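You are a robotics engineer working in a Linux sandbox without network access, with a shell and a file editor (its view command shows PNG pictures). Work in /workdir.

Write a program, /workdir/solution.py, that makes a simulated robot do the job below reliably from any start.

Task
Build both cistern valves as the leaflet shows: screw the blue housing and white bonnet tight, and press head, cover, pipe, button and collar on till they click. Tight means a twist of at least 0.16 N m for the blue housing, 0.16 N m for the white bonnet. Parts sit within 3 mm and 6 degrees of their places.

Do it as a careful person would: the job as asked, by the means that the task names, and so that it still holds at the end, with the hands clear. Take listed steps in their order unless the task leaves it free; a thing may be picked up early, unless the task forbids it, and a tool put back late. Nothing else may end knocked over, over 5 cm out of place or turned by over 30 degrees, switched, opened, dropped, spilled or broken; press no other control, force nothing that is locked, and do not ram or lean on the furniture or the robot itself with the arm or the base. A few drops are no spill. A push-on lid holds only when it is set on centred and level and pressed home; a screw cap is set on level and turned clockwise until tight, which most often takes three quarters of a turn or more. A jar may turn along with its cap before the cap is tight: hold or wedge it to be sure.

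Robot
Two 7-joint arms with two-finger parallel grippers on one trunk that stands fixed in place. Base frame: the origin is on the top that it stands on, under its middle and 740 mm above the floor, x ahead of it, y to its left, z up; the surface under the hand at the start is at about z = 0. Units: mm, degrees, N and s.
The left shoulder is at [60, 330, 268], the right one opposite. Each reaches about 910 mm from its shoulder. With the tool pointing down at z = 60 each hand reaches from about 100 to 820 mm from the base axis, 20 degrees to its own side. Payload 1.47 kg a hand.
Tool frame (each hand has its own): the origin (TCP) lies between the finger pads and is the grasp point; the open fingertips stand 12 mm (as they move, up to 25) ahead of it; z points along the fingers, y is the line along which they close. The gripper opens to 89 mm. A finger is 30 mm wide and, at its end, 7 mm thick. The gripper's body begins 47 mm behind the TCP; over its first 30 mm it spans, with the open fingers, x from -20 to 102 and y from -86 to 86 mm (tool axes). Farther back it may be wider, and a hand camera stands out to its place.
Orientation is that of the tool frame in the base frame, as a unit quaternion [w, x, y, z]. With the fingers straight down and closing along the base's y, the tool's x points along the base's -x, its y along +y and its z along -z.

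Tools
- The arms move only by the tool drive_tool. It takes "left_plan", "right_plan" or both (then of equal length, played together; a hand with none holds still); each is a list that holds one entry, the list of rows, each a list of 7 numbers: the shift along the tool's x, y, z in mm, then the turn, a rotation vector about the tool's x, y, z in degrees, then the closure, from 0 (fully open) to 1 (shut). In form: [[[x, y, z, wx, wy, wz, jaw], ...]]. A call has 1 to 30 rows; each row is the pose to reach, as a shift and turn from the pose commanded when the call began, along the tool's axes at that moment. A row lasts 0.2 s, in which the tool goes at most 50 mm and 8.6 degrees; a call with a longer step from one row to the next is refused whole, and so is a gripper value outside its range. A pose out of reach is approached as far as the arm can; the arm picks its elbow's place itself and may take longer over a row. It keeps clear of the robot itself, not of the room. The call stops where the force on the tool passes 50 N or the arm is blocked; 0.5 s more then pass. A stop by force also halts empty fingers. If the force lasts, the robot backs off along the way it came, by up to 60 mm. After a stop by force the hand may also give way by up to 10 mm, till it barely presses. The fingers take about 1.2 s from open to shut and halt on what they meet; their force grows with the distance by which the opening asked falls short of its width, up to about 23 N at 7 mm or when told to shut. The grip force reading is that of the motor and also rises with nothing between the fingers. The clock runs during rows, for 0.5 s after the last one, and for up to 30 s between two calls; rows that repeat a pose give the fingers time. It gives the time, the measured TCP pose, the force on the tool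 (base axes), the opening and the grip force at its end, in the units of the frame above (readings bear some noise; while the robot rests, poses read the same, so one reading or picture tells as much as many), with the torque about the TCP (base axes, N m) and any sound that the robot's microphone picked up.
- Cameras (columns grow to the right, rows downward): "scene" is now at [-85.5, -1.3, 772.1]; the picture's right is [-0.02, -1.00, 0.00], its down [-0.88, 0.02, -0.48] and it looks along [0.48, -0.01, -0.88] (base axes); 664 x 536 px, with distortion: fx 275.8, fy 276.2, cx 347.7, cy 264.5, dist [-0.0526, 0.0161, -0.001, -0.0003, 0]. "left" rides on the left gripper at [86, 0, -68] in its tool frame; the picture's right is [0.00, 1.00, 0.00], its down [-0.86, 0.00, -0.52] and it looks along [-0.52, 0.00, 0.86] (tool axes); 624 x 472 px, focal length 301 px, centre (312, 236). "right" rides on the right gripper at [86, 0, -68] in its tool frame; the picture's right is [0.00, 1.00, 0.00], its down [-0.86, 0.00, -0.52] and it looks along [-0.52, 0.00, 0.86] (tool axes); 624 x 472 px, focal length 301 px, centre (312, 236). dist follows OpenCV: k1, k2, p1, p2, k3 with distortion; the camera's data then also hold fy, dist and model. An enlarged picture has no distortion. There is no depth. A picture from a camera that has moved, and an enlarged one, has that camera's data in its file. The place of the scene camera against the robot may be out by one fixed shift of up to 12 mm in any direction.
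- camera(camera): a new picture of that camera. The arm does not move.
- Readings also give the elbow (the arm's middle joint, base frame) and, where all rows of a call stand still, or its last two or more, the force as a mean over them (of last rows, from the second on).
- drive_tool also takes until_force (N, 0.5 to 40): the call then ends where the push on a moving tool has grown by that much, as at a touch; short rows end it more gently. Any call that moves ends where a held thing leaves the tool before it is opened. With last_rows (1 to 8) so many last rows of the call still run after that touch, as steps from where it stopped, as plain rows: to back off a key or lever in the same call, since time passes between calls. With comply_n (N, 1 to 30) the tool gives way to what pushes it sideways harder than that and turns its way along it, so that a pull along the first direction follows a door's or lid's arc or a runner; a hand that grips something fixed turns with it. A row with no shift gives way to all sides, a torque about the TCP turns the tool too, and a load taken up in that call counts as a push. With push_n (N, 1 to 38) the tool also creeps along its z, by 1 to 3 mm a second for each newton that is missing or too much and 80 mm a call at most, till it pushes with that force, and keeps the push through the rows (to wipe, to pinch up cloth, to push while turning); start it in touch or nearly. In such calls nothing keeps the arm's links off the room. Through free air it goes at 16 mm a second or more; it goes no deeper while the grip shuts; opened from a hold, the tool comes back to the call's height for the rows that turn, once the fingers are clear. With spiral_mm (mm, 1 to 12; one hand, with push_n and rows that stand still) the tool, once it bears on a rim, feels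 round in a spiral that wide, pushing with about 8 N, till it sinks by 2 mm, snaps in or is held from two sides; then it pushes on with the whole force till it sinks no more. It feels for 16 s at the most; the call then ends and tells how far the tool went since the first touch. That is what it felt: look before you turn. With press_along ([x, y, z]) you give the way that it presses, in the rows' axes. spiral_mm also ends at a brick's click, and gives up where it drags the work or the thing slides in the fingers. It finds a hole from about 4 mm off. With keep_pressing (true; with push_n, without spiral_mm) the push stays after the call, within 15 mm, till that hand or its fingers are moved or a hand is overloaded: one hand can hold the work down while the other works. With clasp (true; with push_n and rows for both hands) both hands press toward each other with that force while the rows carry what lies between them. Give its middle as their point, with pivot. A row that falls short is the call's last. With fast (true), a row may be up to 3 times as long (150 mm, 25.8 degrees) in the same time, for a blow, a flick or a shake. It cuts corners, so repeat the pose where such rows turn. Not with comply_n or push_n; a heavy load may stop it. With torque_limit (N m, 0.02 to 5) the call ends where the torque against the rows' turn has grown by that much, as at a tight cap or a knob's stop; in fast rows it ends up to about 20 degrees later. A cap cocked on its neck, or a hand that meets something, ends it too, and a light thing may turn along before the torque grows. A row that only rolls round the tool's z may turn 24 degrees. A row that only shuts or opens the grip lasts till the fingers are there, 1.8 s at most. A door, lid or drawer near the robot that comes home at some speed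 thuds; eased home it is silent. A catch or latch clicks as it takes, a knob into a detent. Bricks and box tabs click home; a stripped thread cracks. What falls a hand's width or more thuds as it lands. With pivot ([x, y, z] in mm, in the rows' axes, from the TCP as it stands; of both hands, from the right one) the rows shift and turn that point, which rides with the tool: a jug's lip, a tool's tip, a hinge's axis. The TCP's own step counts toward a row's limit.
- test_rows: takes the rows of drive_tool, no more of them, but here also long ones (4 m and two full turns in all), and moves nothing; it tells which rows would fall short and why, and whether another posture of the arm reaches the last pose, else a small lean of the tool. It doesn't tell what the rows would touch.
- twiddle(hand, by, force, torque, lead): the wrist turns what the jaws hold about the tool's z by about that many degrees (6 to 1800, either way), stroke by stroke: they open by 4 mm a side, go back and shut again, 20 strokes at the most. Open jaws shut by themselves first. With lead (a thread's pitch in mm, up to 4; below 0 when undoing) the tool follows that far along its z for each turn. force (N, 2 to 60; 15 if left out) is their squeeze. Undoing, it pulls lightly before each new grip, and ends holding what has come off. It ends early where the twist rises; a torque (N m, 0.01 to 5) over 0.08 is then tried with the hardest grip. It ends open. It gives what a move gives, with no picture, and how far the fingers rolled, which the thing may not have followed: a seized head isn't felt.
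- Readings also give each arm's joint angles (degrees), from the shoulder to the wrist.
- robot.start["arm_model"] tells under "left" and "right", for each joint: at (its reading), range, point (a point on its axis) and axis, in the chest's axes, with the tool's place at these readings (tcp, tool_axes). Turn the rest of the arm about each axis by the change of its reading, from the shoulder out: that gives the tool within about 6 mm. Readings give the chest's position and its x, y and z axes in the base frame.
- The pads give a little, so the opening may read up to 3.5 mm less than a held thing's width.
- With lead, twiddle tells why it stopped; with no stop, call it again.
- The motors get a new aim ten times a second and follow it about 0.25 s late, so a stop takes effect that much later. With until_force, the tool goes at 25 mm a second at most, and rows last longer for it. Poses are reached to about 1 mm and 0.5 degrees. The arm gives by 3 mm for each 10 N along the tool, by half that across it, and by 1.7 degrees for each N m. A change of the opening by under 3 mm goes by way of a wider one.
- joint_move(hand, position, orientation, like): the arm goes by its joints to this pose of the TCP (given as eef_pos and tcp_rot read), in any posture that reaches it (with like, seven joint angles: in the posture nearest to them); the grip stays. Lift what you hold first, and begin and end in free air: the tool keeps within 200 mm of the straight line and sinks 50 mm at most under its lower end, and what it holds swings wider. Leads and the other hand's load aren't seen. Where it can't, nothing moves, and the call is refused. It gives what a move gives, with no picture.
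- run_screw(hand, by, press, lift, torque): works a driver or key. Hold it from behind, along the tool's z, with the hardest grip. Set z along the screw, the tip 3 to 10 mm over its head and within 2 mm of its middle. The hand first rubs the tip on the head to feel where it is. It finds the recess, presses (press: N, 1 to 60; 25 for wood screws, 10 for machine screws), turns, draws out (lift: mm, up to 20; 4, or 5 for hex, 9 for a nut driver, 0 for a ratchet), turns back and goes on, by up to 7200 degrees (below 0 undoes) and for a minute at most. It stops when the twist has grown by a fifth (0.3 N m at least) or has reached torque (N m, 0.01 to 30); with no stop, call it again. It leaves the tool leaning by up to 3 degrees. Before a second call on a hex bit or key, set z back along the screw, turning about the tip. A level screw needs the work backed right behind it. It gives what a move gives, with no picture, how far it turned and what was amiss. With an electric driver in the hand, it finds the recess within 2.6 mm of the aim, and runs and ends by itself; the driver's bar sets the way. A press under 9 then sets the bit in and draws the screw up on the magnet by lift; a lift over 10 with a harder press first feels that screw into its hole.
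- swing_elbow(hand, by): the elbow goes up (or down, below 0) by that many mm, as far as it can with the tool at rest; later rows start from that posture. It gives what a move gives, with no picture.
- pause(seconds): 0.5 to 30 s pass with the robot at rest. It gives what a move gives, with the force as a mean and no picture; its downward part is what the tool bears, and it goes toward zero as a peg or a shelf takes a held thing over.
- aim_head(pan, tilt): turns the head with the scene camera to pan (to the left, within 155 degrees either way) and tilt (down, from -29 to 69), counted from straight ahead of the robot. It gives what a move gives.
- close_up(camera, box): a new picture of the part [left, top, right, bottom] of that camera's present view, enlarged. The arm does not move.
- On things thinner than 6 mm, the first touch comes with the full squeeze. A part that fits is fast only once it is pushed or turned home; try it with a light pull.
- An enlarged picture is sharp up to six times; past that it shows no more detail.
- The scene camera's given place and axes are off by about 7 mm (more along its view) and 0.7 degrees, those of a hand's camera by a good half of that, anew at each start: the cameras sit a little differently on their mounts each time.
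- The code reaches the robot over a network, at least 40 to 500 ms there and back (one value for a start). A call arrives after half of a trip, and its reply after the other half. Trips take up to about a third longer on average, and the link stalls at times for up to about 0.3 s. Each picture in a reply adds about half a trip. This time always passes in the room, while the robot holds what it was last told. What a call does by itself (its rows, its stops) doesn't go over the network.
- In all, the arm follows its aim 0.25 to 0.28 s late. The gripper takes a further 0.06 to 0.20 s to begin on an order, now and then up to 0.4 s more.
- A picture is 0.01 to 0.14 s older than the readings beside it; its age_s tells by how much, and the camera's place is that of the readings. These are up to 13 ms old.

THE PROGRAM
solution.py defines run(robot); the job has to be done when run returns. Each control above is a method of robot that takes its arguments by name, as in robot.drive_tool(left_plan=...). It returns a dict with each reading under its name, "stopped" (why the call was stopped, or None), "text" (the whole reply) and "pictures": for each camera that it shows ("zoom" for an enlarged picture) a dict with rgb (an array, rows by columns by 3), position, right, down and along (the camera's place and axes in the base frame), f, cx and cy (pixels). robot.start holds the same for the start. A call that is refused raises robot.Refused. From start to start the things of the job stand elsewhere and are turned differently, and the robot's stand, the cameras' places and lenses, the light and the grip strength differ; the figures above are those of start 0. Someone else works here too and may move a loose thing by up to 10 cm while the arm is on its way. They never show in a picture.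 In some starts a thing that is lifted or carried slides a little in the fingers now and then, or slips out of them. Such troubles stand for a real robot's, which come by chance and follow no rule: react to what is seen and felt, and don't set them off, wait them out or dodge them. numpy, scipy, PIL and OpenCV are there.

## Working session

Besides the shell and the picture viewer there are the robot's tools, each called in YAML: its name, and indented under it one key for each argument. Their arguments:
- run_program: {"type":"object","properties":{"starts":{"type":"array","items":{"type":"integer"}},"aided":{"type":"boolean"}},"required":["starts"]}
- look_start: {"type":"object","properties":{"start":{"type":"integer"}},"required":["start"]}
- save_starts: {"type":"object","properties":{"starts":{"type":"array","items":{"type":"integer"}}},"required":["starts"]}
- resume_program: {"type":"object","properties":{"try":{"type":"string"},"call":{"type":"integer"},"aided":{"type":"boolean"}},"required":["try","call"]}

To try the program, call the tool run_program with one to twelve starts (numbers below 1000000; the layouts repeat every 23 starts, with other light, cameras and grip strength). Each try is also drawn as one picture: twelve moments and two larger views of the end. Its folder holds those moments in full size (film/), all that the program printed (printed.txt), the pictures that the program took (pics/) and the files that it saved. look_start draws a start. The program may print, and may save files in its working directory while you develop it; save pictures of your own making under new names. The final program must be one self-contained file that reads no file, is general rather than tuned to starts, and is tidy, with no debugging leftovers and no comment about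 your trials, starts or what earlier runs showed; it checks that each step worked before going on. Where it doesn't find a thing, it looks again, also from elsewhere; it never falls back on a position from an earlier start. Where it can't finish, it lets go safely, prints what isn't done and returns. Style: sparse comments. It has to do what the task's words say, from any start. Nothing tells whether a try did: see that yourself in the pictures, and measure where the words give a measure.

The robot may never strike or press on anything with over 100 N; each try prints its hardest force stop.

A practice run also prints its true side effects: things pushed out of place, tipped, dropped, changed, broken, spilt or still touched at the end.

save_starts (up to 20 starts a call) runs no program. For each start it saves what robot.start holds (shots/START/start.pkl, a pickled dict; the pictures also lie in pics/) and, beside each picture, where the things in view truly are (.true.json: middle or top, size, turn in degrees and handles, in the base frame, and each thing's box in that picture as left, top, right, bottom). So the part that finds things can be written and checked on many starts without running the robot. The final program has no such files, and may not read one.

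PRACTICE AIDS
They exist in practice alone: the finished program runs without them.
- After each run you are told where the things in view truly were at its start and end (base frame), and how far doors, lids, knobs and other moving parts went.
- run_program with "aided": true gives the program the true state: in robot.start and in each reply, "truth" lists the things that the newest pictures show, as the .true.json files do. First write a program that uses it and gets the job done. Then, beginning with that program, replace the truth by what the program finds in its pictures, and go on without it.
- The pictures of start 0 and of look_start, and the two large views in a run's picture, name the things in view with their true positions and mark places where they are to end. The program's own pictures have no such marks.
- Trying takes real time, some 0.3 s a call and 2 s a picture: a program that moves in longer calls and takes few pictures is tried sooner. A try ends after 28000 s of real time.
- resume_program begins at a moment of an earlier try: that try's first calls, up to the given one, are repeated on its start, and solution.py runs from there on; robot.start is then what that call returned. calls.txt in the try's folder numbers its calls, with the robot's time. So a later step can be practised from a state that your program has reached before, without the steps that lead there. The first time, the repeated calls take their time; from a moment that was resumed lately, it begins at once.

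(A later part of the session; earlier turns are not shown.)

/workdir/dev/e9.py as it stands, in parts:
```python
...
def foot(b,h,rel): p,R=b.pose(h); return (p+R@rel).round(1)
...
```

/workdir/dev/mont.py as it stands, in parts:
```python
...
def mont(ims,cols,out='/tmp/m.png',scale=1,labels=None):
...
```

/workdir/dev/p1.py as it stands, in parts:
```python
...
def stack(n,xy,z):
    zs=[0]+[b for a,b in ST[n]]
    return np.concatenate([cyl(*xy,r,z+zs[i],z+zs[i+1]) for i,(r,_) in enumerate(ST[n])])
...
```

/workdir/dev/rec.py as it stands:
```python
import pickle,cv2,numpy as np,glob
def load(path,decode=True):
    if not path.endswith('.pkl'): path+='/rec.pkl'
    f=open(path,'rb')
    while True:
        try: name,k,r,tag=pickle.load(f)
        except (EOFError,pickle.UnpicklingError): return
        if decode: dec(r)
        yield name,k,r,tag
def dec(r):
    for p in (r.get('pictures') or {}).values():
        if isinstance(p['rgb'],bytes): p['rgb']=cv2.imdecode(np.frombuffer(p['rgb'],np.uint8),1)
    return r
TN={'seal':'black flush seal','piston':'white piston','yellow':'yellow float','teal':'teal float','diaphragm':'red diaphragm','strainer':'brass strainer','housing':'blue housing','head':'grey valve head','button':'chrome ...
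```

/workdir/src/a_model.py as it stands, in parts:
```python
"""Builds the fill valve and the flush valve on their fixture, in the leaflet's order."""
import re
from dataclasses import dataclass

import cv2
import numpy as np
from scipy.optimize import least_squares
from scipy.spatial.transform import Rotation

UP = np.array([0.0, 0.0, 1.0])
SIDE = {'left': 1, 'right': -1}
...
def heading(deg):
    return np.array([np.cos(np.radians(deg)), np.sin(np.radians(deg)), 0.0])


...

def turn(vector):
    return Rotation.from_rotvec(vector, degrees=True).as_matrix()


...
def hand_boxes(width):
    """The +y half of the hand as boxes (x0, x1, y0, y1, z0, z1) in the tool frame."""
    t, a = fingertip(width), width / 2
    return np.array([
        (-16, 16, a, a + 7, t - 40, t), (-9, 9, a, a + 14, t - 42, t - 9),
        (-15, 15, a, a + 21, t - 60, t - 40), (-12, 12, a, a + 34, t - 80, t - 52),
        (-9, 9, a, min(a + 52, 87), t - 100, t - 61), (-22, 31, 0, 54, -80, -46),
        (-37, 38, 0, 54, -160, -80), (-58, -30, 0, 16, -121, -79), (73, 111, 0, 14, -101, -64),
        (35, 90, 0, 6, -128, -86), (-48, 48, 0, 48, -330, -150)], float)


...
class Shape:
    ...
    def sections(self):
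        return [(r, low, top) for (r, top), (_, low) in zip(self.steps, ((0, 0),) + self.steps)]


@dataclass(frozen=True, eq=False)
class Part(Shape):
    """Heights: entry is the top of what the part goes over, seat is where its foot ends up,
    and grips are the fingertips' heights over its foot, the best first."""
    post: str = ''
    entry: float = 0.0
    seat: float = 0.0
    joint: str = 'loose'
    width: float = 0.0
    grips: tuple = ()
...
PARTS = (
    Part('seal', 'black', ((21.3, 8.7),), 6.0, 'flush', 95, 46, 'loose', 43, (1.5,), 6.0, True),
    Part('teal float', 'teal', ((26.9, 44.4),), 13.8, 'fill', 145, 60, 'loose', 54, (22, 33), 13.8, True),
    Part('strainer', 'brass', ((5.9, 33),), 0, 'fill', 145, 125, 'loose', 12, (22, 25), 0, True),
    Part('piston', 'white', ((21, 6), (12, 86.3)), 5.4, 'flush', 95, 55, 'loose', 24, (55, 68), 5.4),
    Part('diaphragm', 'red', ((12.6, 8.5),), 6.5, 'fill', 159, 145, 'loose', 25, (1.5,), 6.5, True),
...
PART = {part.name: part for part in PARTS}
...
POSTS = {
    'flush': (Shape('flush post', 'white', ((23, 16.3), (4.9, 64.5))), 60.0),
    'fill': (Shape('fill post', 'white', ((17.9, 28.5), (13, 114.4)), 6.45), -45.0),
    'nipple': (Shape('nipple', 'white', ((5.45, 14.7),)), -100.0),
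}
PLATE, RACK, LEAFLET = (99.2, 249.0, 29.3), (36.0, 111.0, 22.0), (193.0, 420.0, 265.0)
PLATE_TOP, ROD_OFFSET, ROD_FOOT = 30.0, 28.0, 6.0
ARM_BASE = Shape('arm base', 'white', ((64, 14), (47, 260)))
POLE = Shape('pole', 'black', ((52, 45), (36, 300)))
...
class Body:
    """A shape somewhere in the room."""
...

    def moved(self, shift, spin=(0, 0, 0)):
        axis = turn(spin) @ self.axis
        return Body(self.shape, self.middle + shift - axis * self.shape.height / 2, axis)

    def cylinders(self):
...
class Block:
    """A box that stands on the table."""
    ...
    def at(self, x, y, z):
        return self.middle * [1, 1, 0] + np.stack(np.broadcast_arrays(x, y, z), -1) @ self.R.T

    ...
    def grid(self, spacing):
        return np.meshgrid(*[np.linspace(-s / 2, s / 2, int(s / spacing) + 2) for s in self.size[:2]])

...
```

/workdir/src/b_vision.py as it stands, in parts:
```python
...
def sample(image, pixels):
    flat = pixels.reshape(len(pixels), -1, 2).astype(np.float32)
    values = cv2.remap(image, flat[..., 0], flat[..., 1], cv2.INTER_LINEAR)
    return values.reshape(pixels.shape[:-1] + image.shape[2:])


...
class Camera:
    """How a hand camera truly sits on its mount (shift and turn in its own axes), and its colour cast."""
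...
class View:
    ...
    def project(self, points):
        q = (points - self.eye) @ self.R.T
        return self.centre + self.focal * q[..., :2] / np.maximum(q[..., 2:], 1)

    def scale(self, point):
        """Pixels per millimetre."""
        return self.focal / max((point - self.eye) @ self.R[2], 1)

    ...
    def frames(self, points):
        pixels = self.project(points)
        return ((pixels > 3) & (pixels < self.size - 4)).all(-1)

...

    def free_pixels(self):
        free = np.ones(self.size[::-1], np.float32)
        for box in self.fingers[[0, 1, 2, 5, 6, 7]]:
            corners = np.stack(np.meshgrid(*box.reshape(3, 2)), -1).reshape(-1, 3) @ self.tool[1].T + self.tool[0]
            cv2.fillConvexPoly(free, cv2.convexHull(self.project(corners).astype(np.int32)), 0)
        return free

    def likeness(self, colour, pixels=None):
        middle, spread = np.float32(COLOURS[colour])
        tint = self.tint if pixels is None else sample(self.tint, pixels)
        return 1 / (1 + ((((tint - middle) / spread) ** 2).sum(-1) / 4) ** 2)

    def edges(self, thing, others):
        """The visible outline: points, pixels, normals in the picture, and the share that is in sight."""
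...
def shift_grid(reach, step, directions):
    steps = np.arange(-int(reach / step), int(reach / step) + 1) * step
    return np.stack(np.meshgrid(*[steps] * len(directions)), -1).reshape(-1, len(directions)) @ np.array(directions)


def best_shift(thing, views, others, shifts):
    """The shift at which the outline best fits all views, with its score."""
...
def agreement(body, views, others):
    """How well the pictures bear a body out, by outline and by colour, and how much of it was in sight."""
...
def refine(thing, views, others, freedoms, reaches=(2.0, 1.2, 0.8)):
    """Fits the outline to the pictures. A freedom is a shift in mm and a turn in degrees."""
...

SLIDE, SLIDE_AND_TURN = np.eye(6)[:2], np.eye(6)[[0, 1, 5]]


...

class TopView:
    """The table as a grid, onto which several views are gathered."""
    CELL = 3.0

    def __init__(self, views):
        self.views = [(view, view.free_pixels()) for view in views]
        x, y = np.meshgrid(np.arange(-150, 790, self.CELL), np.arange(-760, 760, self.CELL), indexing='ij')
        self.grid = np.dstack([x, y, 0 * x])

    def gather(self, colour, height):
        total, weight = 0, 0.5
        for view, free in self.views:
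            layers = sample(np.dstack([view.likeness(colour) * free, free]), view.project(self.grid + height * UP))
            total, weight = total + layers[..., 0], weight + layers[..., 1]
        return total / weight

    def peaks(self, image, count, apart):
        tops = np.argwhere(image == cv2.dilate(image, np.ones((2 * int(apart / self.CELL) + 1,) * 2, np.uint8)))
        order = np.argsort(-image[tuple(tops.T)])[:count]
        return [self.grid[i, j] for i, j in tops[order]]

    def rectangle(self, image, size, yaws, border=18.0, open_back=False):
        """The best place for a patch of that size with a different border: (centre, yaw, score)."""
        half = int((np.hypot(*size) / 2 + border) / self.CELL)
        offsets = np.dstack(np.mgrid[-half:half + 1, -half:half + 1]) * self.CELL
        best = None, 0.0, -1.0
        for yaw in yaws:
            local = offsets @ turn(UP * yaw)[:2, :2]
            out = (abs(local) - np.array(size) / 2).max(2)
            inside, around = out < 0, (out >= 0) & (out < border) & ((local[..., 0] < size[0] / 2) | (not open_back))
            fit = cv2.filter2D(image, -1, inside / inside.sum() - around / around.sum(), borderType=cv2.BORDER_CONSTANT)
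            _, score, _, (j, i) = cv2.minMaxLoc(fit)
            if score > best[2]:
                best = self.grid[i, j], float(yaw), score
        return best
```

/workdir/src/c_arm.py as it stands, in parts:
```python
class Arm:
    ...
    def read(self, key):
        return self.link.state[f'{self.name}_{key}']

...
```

```bash
cd /workdir/src && python3 - <<'EOF'
s=open('a_model.py').read()
s=s.replace("import re\nfrom dataclasses import dataclass\n","import heapq\nimport re\nfrom dataclasses import dataclass, replace\n").replace("from scipy.optimize import least_squares\n","from scipy.spatial import ConvexHull\n")
s=s.replace("(-16, 16, a, a + 7, t - 40, t)","(-15, 15, a, a + 7, t - 40, t)")
s=s.replace('''def turn(vector):''','''def wrap(deg):
    return (deg + 180) % 360 - 180


def apart(a, b):
    """Distance in the plane of the table."""
    return np.linalg.norm((a - b)[..., :2], axis=-1)


def turn(vector):''')
s=s.replace('''        return [(r, low, top) for (r, top), (_, low) in zip(self.steps, ((0, 0),) + self.steps)]
''','''        return [(r, low, top) for (r, top), (_, low) in zip(self.steps, ((0, 0),) + self.steps)]

    def rests(self):
        """The ways it can lie on a flat top, as (lean, height of its middle), upright first."""
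        profile = np.array([(s * r, z - self.height / 2) for r, *ends in self.sections for z in ends for s in (-1, 1)])
        hull, rests = ConvexHull(profile), []
        for ends, (nr, nz, offset) in zip(hull.simplices, hull.equations):
            a, b = profile[ends] @ [nz, -nr]
            if nr > -1e-6 and min(a, b) < 2 and max(a, b) > -2:
                rests.append((float(np.degrees(np.arccos(-nz))), -offset))
        return sorted(rests)
''')
s=s.replace('''    def moved(self, shift, spin=(0, 0, 0)):
        axis = turn(spin) @ self.axis
        return Body(self.shape, self.middle + shift - axis * self.shape.height / 2, axis)
''','''    @classmethod
    def about(cls, shape, middle, axis):
        return cls(shape, middle - axis * shape.height / 2, axis)

    def moved(self, shift, spin=(0, 0, 0)):
        return Body.about(self.shape, self.middle + shift, turn(spin) @ self.axis)
''')
s=s.replace('''    def moved(self, shift, spin=(0, 0, 0)):
        return Block(''','''    def covers(self, point):
        return bool((abs((point - self.middle) @ self.R) < self.size / 2)[:2].all())

    def moved(self, shift, spin=(0, 0, 0)):
        return Block(''')
s+='''

class Leaflet:
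    """The card that leans back from its front edge."""

    def __init__(self, edge, yaw):
        self.R = turn(UP * yaw)
        self.edge = edge

    def cylinders(self):
        return np.zeros((0, 8))

    def skin(self, spacing=10.0):
        depth, width, height = LEAFLET
        u, y = (a.ravel() for a in np.meshgrid(np.linspace(0, 1, int(height / spacing)), np.linspace(-0.51, 0.51, int(width / spacing))))
        faces = [np.stack([x, y * width, u * height], 1) for x in (0.88 * depth * u - 4, depth + 0 * u)]
        return self.edge + np.concatenate(faces) @ self.R.T
'''
open('a_model.py','w').write(s)

s=open('b_vision.py').read()
a=s.index("    def free_pixels"); b=s.index("    def likeness")
s=s[:a]+'''    def free_pixels(self, known):
        """One where the picture shows neither the fingers nor a known thing."""
        free = np.ones(self.size[::-1], np.float32)
        corners = [np.stack(np.meshgrid(*box.reshape(3, 2)), -1).reshape(-1, 3) for box in self.fingers[[0, 1, 2, 5, 6, 7]]]
        for points in [self.tool[0] + c @ self.tool[1].T for c in corners] + [thing.skin(12.0) for thing in known]:
            points = points[(points - self.eye) @ self.R[2] > 20]
            if len(points):
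                cv2.fillConvexPoly(free, cv2.convexHull(self.project(points).round().astype(np.int32)), 0)
        return cv2.erode(free, np.ones((3, 3), np.uint8))

'''+s[b:]
a=s.index("class TopView"); b=s.index("    def rectangle")
s=s[:a]+'''class TopView:
    """The table as a grid, onto which several views are gathered."""
    CELL = 3.0

    def __init__(self, views, known=()):
        self.views = [(view, view.free_pixels(known)) for view in views]
        x, y = np.meshgrid(np.arange(-140, 770, self.CELL), np.arange(-700, 700, self.CELL), indexing='ij')
        self.grid = np.dstack([x, y, 0 * x]).astype(np.float32)

    def gather(self, colour, height):
        total, weight = 0, 0.7
        for view, free in self.views:
            layers = sample(np.dstack([view.likeness(colour) * free, free]), view.project(self.grid + height * UP))
            total, weight = total + layers[..., 0], weight + layers[..., 1]
        return total / weight

    def blobs(self, colour, height, radius, count):
        """The places where a spot of that colour and size stands out most."""
        image, blur = self.gather(colour, height), max(0.7 * radius / self.CELL, 0.8)
        image = cv2.GaussianBlur(image, (0, 0), blur) - cv2.GaussianBlur(image, (0, 0), 2 * blur + 2)
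        size = 2 * int(max(radius, 15) / self.CELL) + 1
        tops = np.argwhere((image == cv2.dilate(image, np.ones((size, size), np.uint8))) & (image > 0.01))
        return [self.grid[i, j].astype(float) for i, j in tops[np.argsort(-image[tuple(tops.T)])[:count]]]

'''+s[b:]
s=s.replace("best = self.grid[i, j], float(yaw), score","best = self.grid[i, j].astype(float), float(yaw), score")
s=s.replace("SLIDE, SLIDE_AND_TURN = np.eye(6)[:2], np.eye(6)[[0, 1, 5]]\n","SLIDE, SHIFT, SLIDE_AND_TURN, FREE = np.eye(6)[:2], np.eye(6)[:3], np.eye(6)[[0, 1, 5]], np.eye(6)\n")
s+='''

class Scene:
    """What is known of the table: the fixture, the other fixed things, and the parts."""

    def __init__(self, bases):
        self.cameras = {name: Camera() for name in SIDE}
        self.fixed = [Body(ARM_BASE, base) for base in bases] + [Body(POLE, (0, 0, 0))]
        self.plate, self.rack = None, None
        self.parts, self.fitted = {}, []

    def post(self, name, plate=None):
        shape, offset = POSTS[name]
        return Body(shape, (plate or self.plate).at(0, offset, PLATE_TOP))

    def fixture(self, plate=None):
        return [plate or self.plate] + [self.post(name, plate) for name in POSTS]

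    def home(self, part, height=None):
        return Body(part, self.post(part.post).foot * [1, 1, 0] + UP * (part.seat if height is None else height))

    def valve(self, post):
        return [self.post(post)] + [self.parts[part] for part in self.fitted if part.post == post]

    def things(self, without=None):
        return self.fixture() + self.fixed + [body for part, body in self.parts.items() if part is not without]

    def ceiling(self):
        """The top of all that a hand has to pass over, apart from the leaflet."""
        bodies = [self.post('fill')] + list(self.parts.values())
        return max(body.skin(20.0)[:, 2].max() for body in bodies)

    def floor(self, point):
        return next((block.size[2] + 0.7 for block in (self.plate, self.rack) if block and block.covers(point)), 0.0)

    def slides(self, plate, views):
        """How far each picture shows the fixture from where it is expected, and the mean fit."""
        fixture, slides, scores = self.fixture(plate), {}, []
        for view in views:
            _, pixels, normals, shares = zip(*[view.edges(thing, fixture) for thing in fixture])
            if min(shares[:3]) > 0.5:
                shifts = shift_grid(14 * view.scale(plate.middle), 1.5, np.eye(2))
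                strength = view.strength(np.concatenate(pixels)[::3, None] + shifts, np.concatenate(normals)[::3])
                fit = np.tanh(strength / 0.4).mean(0)
                slides[view] = shifts[fit.argmax()]
                scores.append(fit.max())
        return slides, sum(scores) / (len(scores) + 0.2)

    def find_fixture(self, views):
        top = TopView(views)
        centre, yaw, _ = top.rectangle(top.gather('neutral', PLATE_TOP), PLATE[:2], range(-90, 90, 5))
        plates = [Block(PLATE, centre, yaw + half) for half in (0, 180)]
        scores = [self.slides(plate, views)[1] for plate in plates]
        self.plate = plates[int(np.argmax(scores))]
        return max(scores) > 0.45

    def calibrate(self, views):
        cameras, slides = list(self.cameras.values()), self.slides(self.plate, views)[0]
        for reach in (3.0, 2.0, 1.2, 0.8):
            bodies = list(self.parts.values())
            groups = [self.fixture()] + [[body] for body in bodies]
            self.plate, *bodies = calibrate(cameras, views, groups, self.things(), reach, slides)
            self.parts, slides = {body.shape: body for body in bodies}, None

    def find_furniture(self, views):
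        top = TopView(views, self.things())
        centre, yaw, score = top.rectangle(top.gather('wood', RACK[2]), RACK[:2], range(-90, 90, 5), border=10)
        if score > 0.2:
            self.rack = Block(RACK, centre, yaw)
            self.rack = refine(self.rack, views, self.things(), SLIDE_AND_TURN, (4.0, 2.0))
            self.fixed.append(self.rack)
        white = top.gather('white', 3) * (top.grid[..., 0] < 720)
        centre, yaw, score = top.rectangle(white, (24, LEAFLET[1]), range(-45, 46, 2), open_back=True)
        if score > 0.35:
            self.fixed.append(Leaflet(centre - 12 * heading(yaw), yaw))

    def judge(self, body, views):
        """A score of 1 or more means that the pictures show this body."""
        edge, colour, sight = agreement(body, views, self.things(body.shape))
        needed = 0.12 if body.shape.colour == 'chrome' else 0.28
        return min(edge / 0.66, colour / needed, sight / 0.45)

    def collides(self, body):
        skin = body.skin(6.0)
        for other in self.things(body.shape):
            if isinstance(other, Body) and other.foot[2] < PLATE_TOP - 1:
                for *start, ax, ay, az, r, length in other.cylinders():
                    along = (skin - start) @ [ax, ay, az]
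                    across = np.linalg.norm(np.cross(skin - start, [ax, ay, az]), axis=1)
                    if ((along > -1) & (along < length) & (across < r - 2)).any():
                        return True
        return False

    def guesses(self, part, spot, fallen):
        if not fallen:
            in_rack = part.name == 'rod' and self.floor(spot) > 0
            return [Body(part, spot + UP * (ROD_FOOT if in_rack else 0))]
        guesses = []
        for lean, height in part.rests():
            if lean < 135 or not part.reversible:
                ways = [0] if not 1 < lean < 179 else range(0, 180 if part.reversible else 360, 12)
                axes = [turn(heading(way) * lean) @ UP for way in ways]
                guesses += [Body.about(part, spot + UP * (self.floor(spot) + height), axis) for axis in axes]
        return guesses

    def find(self, part, views, fallen=False):
        """Looks for the part in all that the views show: standing on the table or, if fallen, in any way."""
        others = self.things(part)
        known = [thing for thing in others if not isinstance(thing, Block) or not (fallen or part.name == 'rod')]
        size = min(part.radius, part.height / 2 + 6)
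        spots = TopView(views, known).blobs(part.colour, size if fallen else 0.7 * part.height, part.radius, 6)
        shifts, found = shift_grid(part.radius + 9, 2.0, SHIFT[:2, :3]), []
        for spot in spots:
            near = sorted((view for view in views if view.frames(spot)), key=lambda view: -view.scale(spot))[:6]
            trials = [(best_shift(guess, near, others, shifts), guess) for guess in self.guesses(part, spot, fallen)]
            for (shift, fit), guess in sorted(trials, key=lambda trial: -trial[0][1])[:3]:
                if fit > 0.2:
                    body = refine(guess.moved(shift), near, others, SLIDE_AND_TURN, (3.0, 2.0, 1.2))
                    if self.judge(body, near) >= 1 and not self.collides(body):
                        found.append((np.dot(agreement(body, near, others)[:2], (1, 0.2)), body))
        if found:
            self.parts[part] = max(found, key=lambda pair: pair[0])[1]
        return bool(found)

    def find_missing(self, views, fallen=False):
        plain = ('grey', 'white', 'steel', 'chrome')
        for part in sorted(PARTS, key=lambda p: (plain.index(p.colour) if p.colour in plain else -1, -p.radius)):
            if part not in self.parts:
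                self.find(part, views, fallen)
'''
open('b_vision.py','w').write(s)
EOF
cat > ../dev/t3.py <<'EOF'
import sys,time; sys.path.insert(0,'/workdir/dev')
from rec import *; from mont import mont
for f in ('a_model','b_vision'): exec(open(f'/workdir/src/{f}.py').read())
np.set_printoptions(precision=2,suppress=True,linewidth=170)
def mk(r,hand,cams,st):
    pic=list(r['pictures'].values())[0]; r=st; w,x,y,z=r[hand+'_tcp_rot']
    v=View(pic,cams[hand],(np.array(r[hand+'_eef_pos']),Rotation.from_quat([x,y,z,w]).as_matrix()),r[hand+'_gripper_width']); v.rgb=pic['rgb']; return v
def survey(run):
    sc=Scene([[60,330,0],[60,-330,0]]); S=[];Rg=[];truth={}
    for n,k,r,tag in load(run):
        if 'left_eef_pos' in r: st=r
        for t in r.get('truth') or []: truth[t['name']]=t
        if tag.startswith('survey') and n=='camera': S.append(mk(r,k['camera'],sc.cameras,st))
        if tag.startswith('ring') and n=='close_up': Rg.append(mk(r,k['camera'],sc.cameras,st))
    t=time.time(); print(sc.find_fixture(S)); sc.calibrate(S+Rg); sc.find_furniture(S); sc.find_missing(S); sc.calibrate(S+Rg); print(time.time()-t)
    return sc,S,Rg,truth
if __name__=='__main__':
  print({p.name:np.round(p.rests(),1).tolist() for p in PARTS})
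  for run in sys.argv[1:]:
    sc,S,Rg,truth=survey(run)
    print(sc.plate.middle,sc.rack.middle,sc.rack.yaw,sc.fixed[-1].edge)
    print(' '.join(f"{p.name}:"+(f"{np.linalg.norm(sc.parts[p].foot[:2]-truth[TN[p.name.split()[0]]]['centre'][:2]):.1f}"+'/%.2f/%.2f'%agreement(sc.parts[p],S,sc.things(p))[:2] if p in sc.parts else 'MISSING') for p in PARTS))
EOF
cd /workdir && python3 dev/t3.py runs/014_start1 runs/014_start3 runs/014_start8
```

```text
{'seal': [[0.0, 4.4], [90.0, 21.3], [180.0, 4.4]], 'teal float': [[0.0, 22.2], [90.0, 26.9], [180.0, 22.2]], 'strainer': [[0.0, 16.5], [90.0, 5.9], [180.0, 16.5]], 'piston': [[0.0, 43.2], [96.4, 16.7], [180.0, 43.2]], 'diaphragm': [[0.0, 4.2], [90.0, 12.6], [180.0, 4.2]], 'yellow float': [[0.0, 14.6], [90.0, 21.5], [180.0, 14.6]], 'bonnet': [[0.0, 22.4], [90.0, 21.1], [134.1, 24.2], [180.0, 22.4]], 'housing': [[0.0, 58.6], [90.4, 28.2], [180.0, 58.6]], 'cover': [[0.0, 8.4], [90.0, 18.9], [180.0, 8.4]], 'head': [[0.0, 14.7], [64.0, 28.1], [90.0, 28.4], [180.0, 14.7]], 'pipe': [[0.0, 29.8], [95.4, 11.7], [180.0, 29.8]], 'rod': [[0.0, 52.8], [90.0, 3.9], [180.0, 52.8]], 'spring': [[0.0, 10.6], [90.0, 7.7], [180.0, 10.6]], 'button': [[0.0, 8.4], [90.0, 14.7], [180.0, 8.4]], 'collar': [[0.0, 20.6], [81.6, 23.8], [180.0, 20.6]]}
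True
21.22063708305359
[294.21 200.48  14.65] [418.94 100.59  11.  ] 0.12362071659237389 [577.05 240.95   0.  ]
seal:1.0/0.95/0.60 teal float:0.8/0.98/0.82 strainer:1.2/0.93/0.52 piston:1.3/0.89/0.90 diaphragm:1.3/0.94/0.76 yellow float:1.9/0.95/0.45 bonnet:1.3/0.86/0.71 housing:0.5/0.91/0.79 cover:1.5/0.94/0.77 head:1.5/0.87/0.69 pipe:1.3/0.87/0.74 rod:1.0/0.88/0.79 spring:0.4/0.84/0.85 button:1.0/0.82/0.45 collar:1.2/0.83/0.53
True
19.321949243545532
[194.73  99.52  14.65] [319.95  -0.44  11.  ] -0.023328859399746247 [472.02  56.63   0.  ]
seal:0.4/0.97/0.51 teal float:0.3/0.97/0.48 strainer:0.3/0.91/0.66 piston:0.8/0.90/0.79 diaphragm:1.1/0.96/0.85 yellow float:0.4/0.93/0.63 bonnet:0.8/0.94/0.88 housing:0.9/0.94/0.69 cover:0.7/0.89/0.64 head:0.7/0.86/0.75 pipe:1.1/0.83/0.56 rod:0.5/0.92/0.68 spring:0.8/0.68/0.74 button:MISSING collar:MISSING
True
17.805255651474
[ 243.9  -149.86   14.65] [ 368.89 -249.87   11.  ] -0.20688189371387206 [529.02 -96.37   0.  ]
seal:1.0/0.96/0.61 teal float:1.5/0.95/0.51 strainer:1.1/0.80/0.76 piston:1.0/0.88/0.89 diaphragm:1.7/0.95/0.84 yellow float:1.7/0.89/0.56 bonnet:1.5/0.95/0.89 housing:1.7/0.90/0.74 cover:2.0/0.94/0.70 head:1.6/0.93/0.83 pipe:1.6/0.89/0.87 rod:1.1/0.92/0.72 spring:1.1/0.76/0.74 button:MISSING collar:1.3/0.84/0.63
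```

```bash
cd /workdir && cat > dev/t4.py <<'EOF'
exec(open('/workdir/dev/t3.py').read().split("if __name__")[0])
ims=[]
for run in sys.argv[1:]:
    sc,S,Rg,truth=survey(run)
    for n in ('collar','button','spring'):
        p=PART[n]; c=np.array([*truth[TN[n]]['centre'][:2],0]); b=refine(Body(p,c),S,sc.things(p),SLIDE)
        top=TopView(S,[t for t in sc.things(p) if not isinstance(t,Block)]+[sc.plate,sc.rack])
        print(n,c,np.round(agreement(b,S,sc.things(p)),2),sc.collides(b),[x[:2].tolist() for x in top.blobs(p.colour,.7*p.height,p.radius,8)])
    ims.append(cv2.cvtColor((top.gather('chrome',12)[::-1,::-1]*255).astype(np.uint8),cv2.COLOR_GRAY2RGB))
mont(ims,2,scale=1.6)
EOF
python3 dev/t4.py runs/014_start3 runs/014_start8
```

```text
True
13.937123775482178
collar [313. 545.   0.] [0.82 0.38 3.38] False [[769.0, -247.0], [769.0, -121.0], [769.0, -358.0], [769.0, -451.0], [769.0, 266.0], [769.0, 545.0], [769.0, 500.0], [769.0, 392.0]]
button [154. 382.   0.] [0.73 0.53 4.3 ] False [[769.0, -109.0], [769.0, -247.0], [769.0, -445.0], [769.0, -364.0], [310.0, 527.0], [769.0, 251.0], [769.0, -502.0], [67.0, 173.0]]
spring [175. -94.   0.] [0.68 0.74 6.89] False [[172.0, -94.0], [316.0, 524.0], [304.0, 563.0], [70.0, 173.0], [769.0, -100.0], [151.0, 371.0], [-32.0, -325.0], [769.0, -247.0]]
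True
14.919958353042603
collar [207.  38.   0.] [0.85 0.64 6.28] False [[199.0, 35.0], [118.0, 161.0], [685.0, 551.0], [133.0, 629.0], [-92.0, 389.0], [34.0, -235.0], [-140.0, 53.0], [-95.0, -634.0]]
button [112. 161.   0.] [0.63 0.73 4.37] False [[106.0, 164.0], [-41.0, -331.0], [-41.0, 332.0], [697.0, 557.0], [82.0, -244.0], [205.0, -4.0], [88.0, -160.0], [124.0, 656.0]]
spring [ 341. -359.    0.] [0.75 0.73 7.  ] False [[340.0, -361.0], [118.0, 158.0], [-35.0, -328.0], [-32.0, 326.0], [181.0, -91.0], [190.0, 68.0], [697.0, 551.0], [127.0, 665.0]]
```

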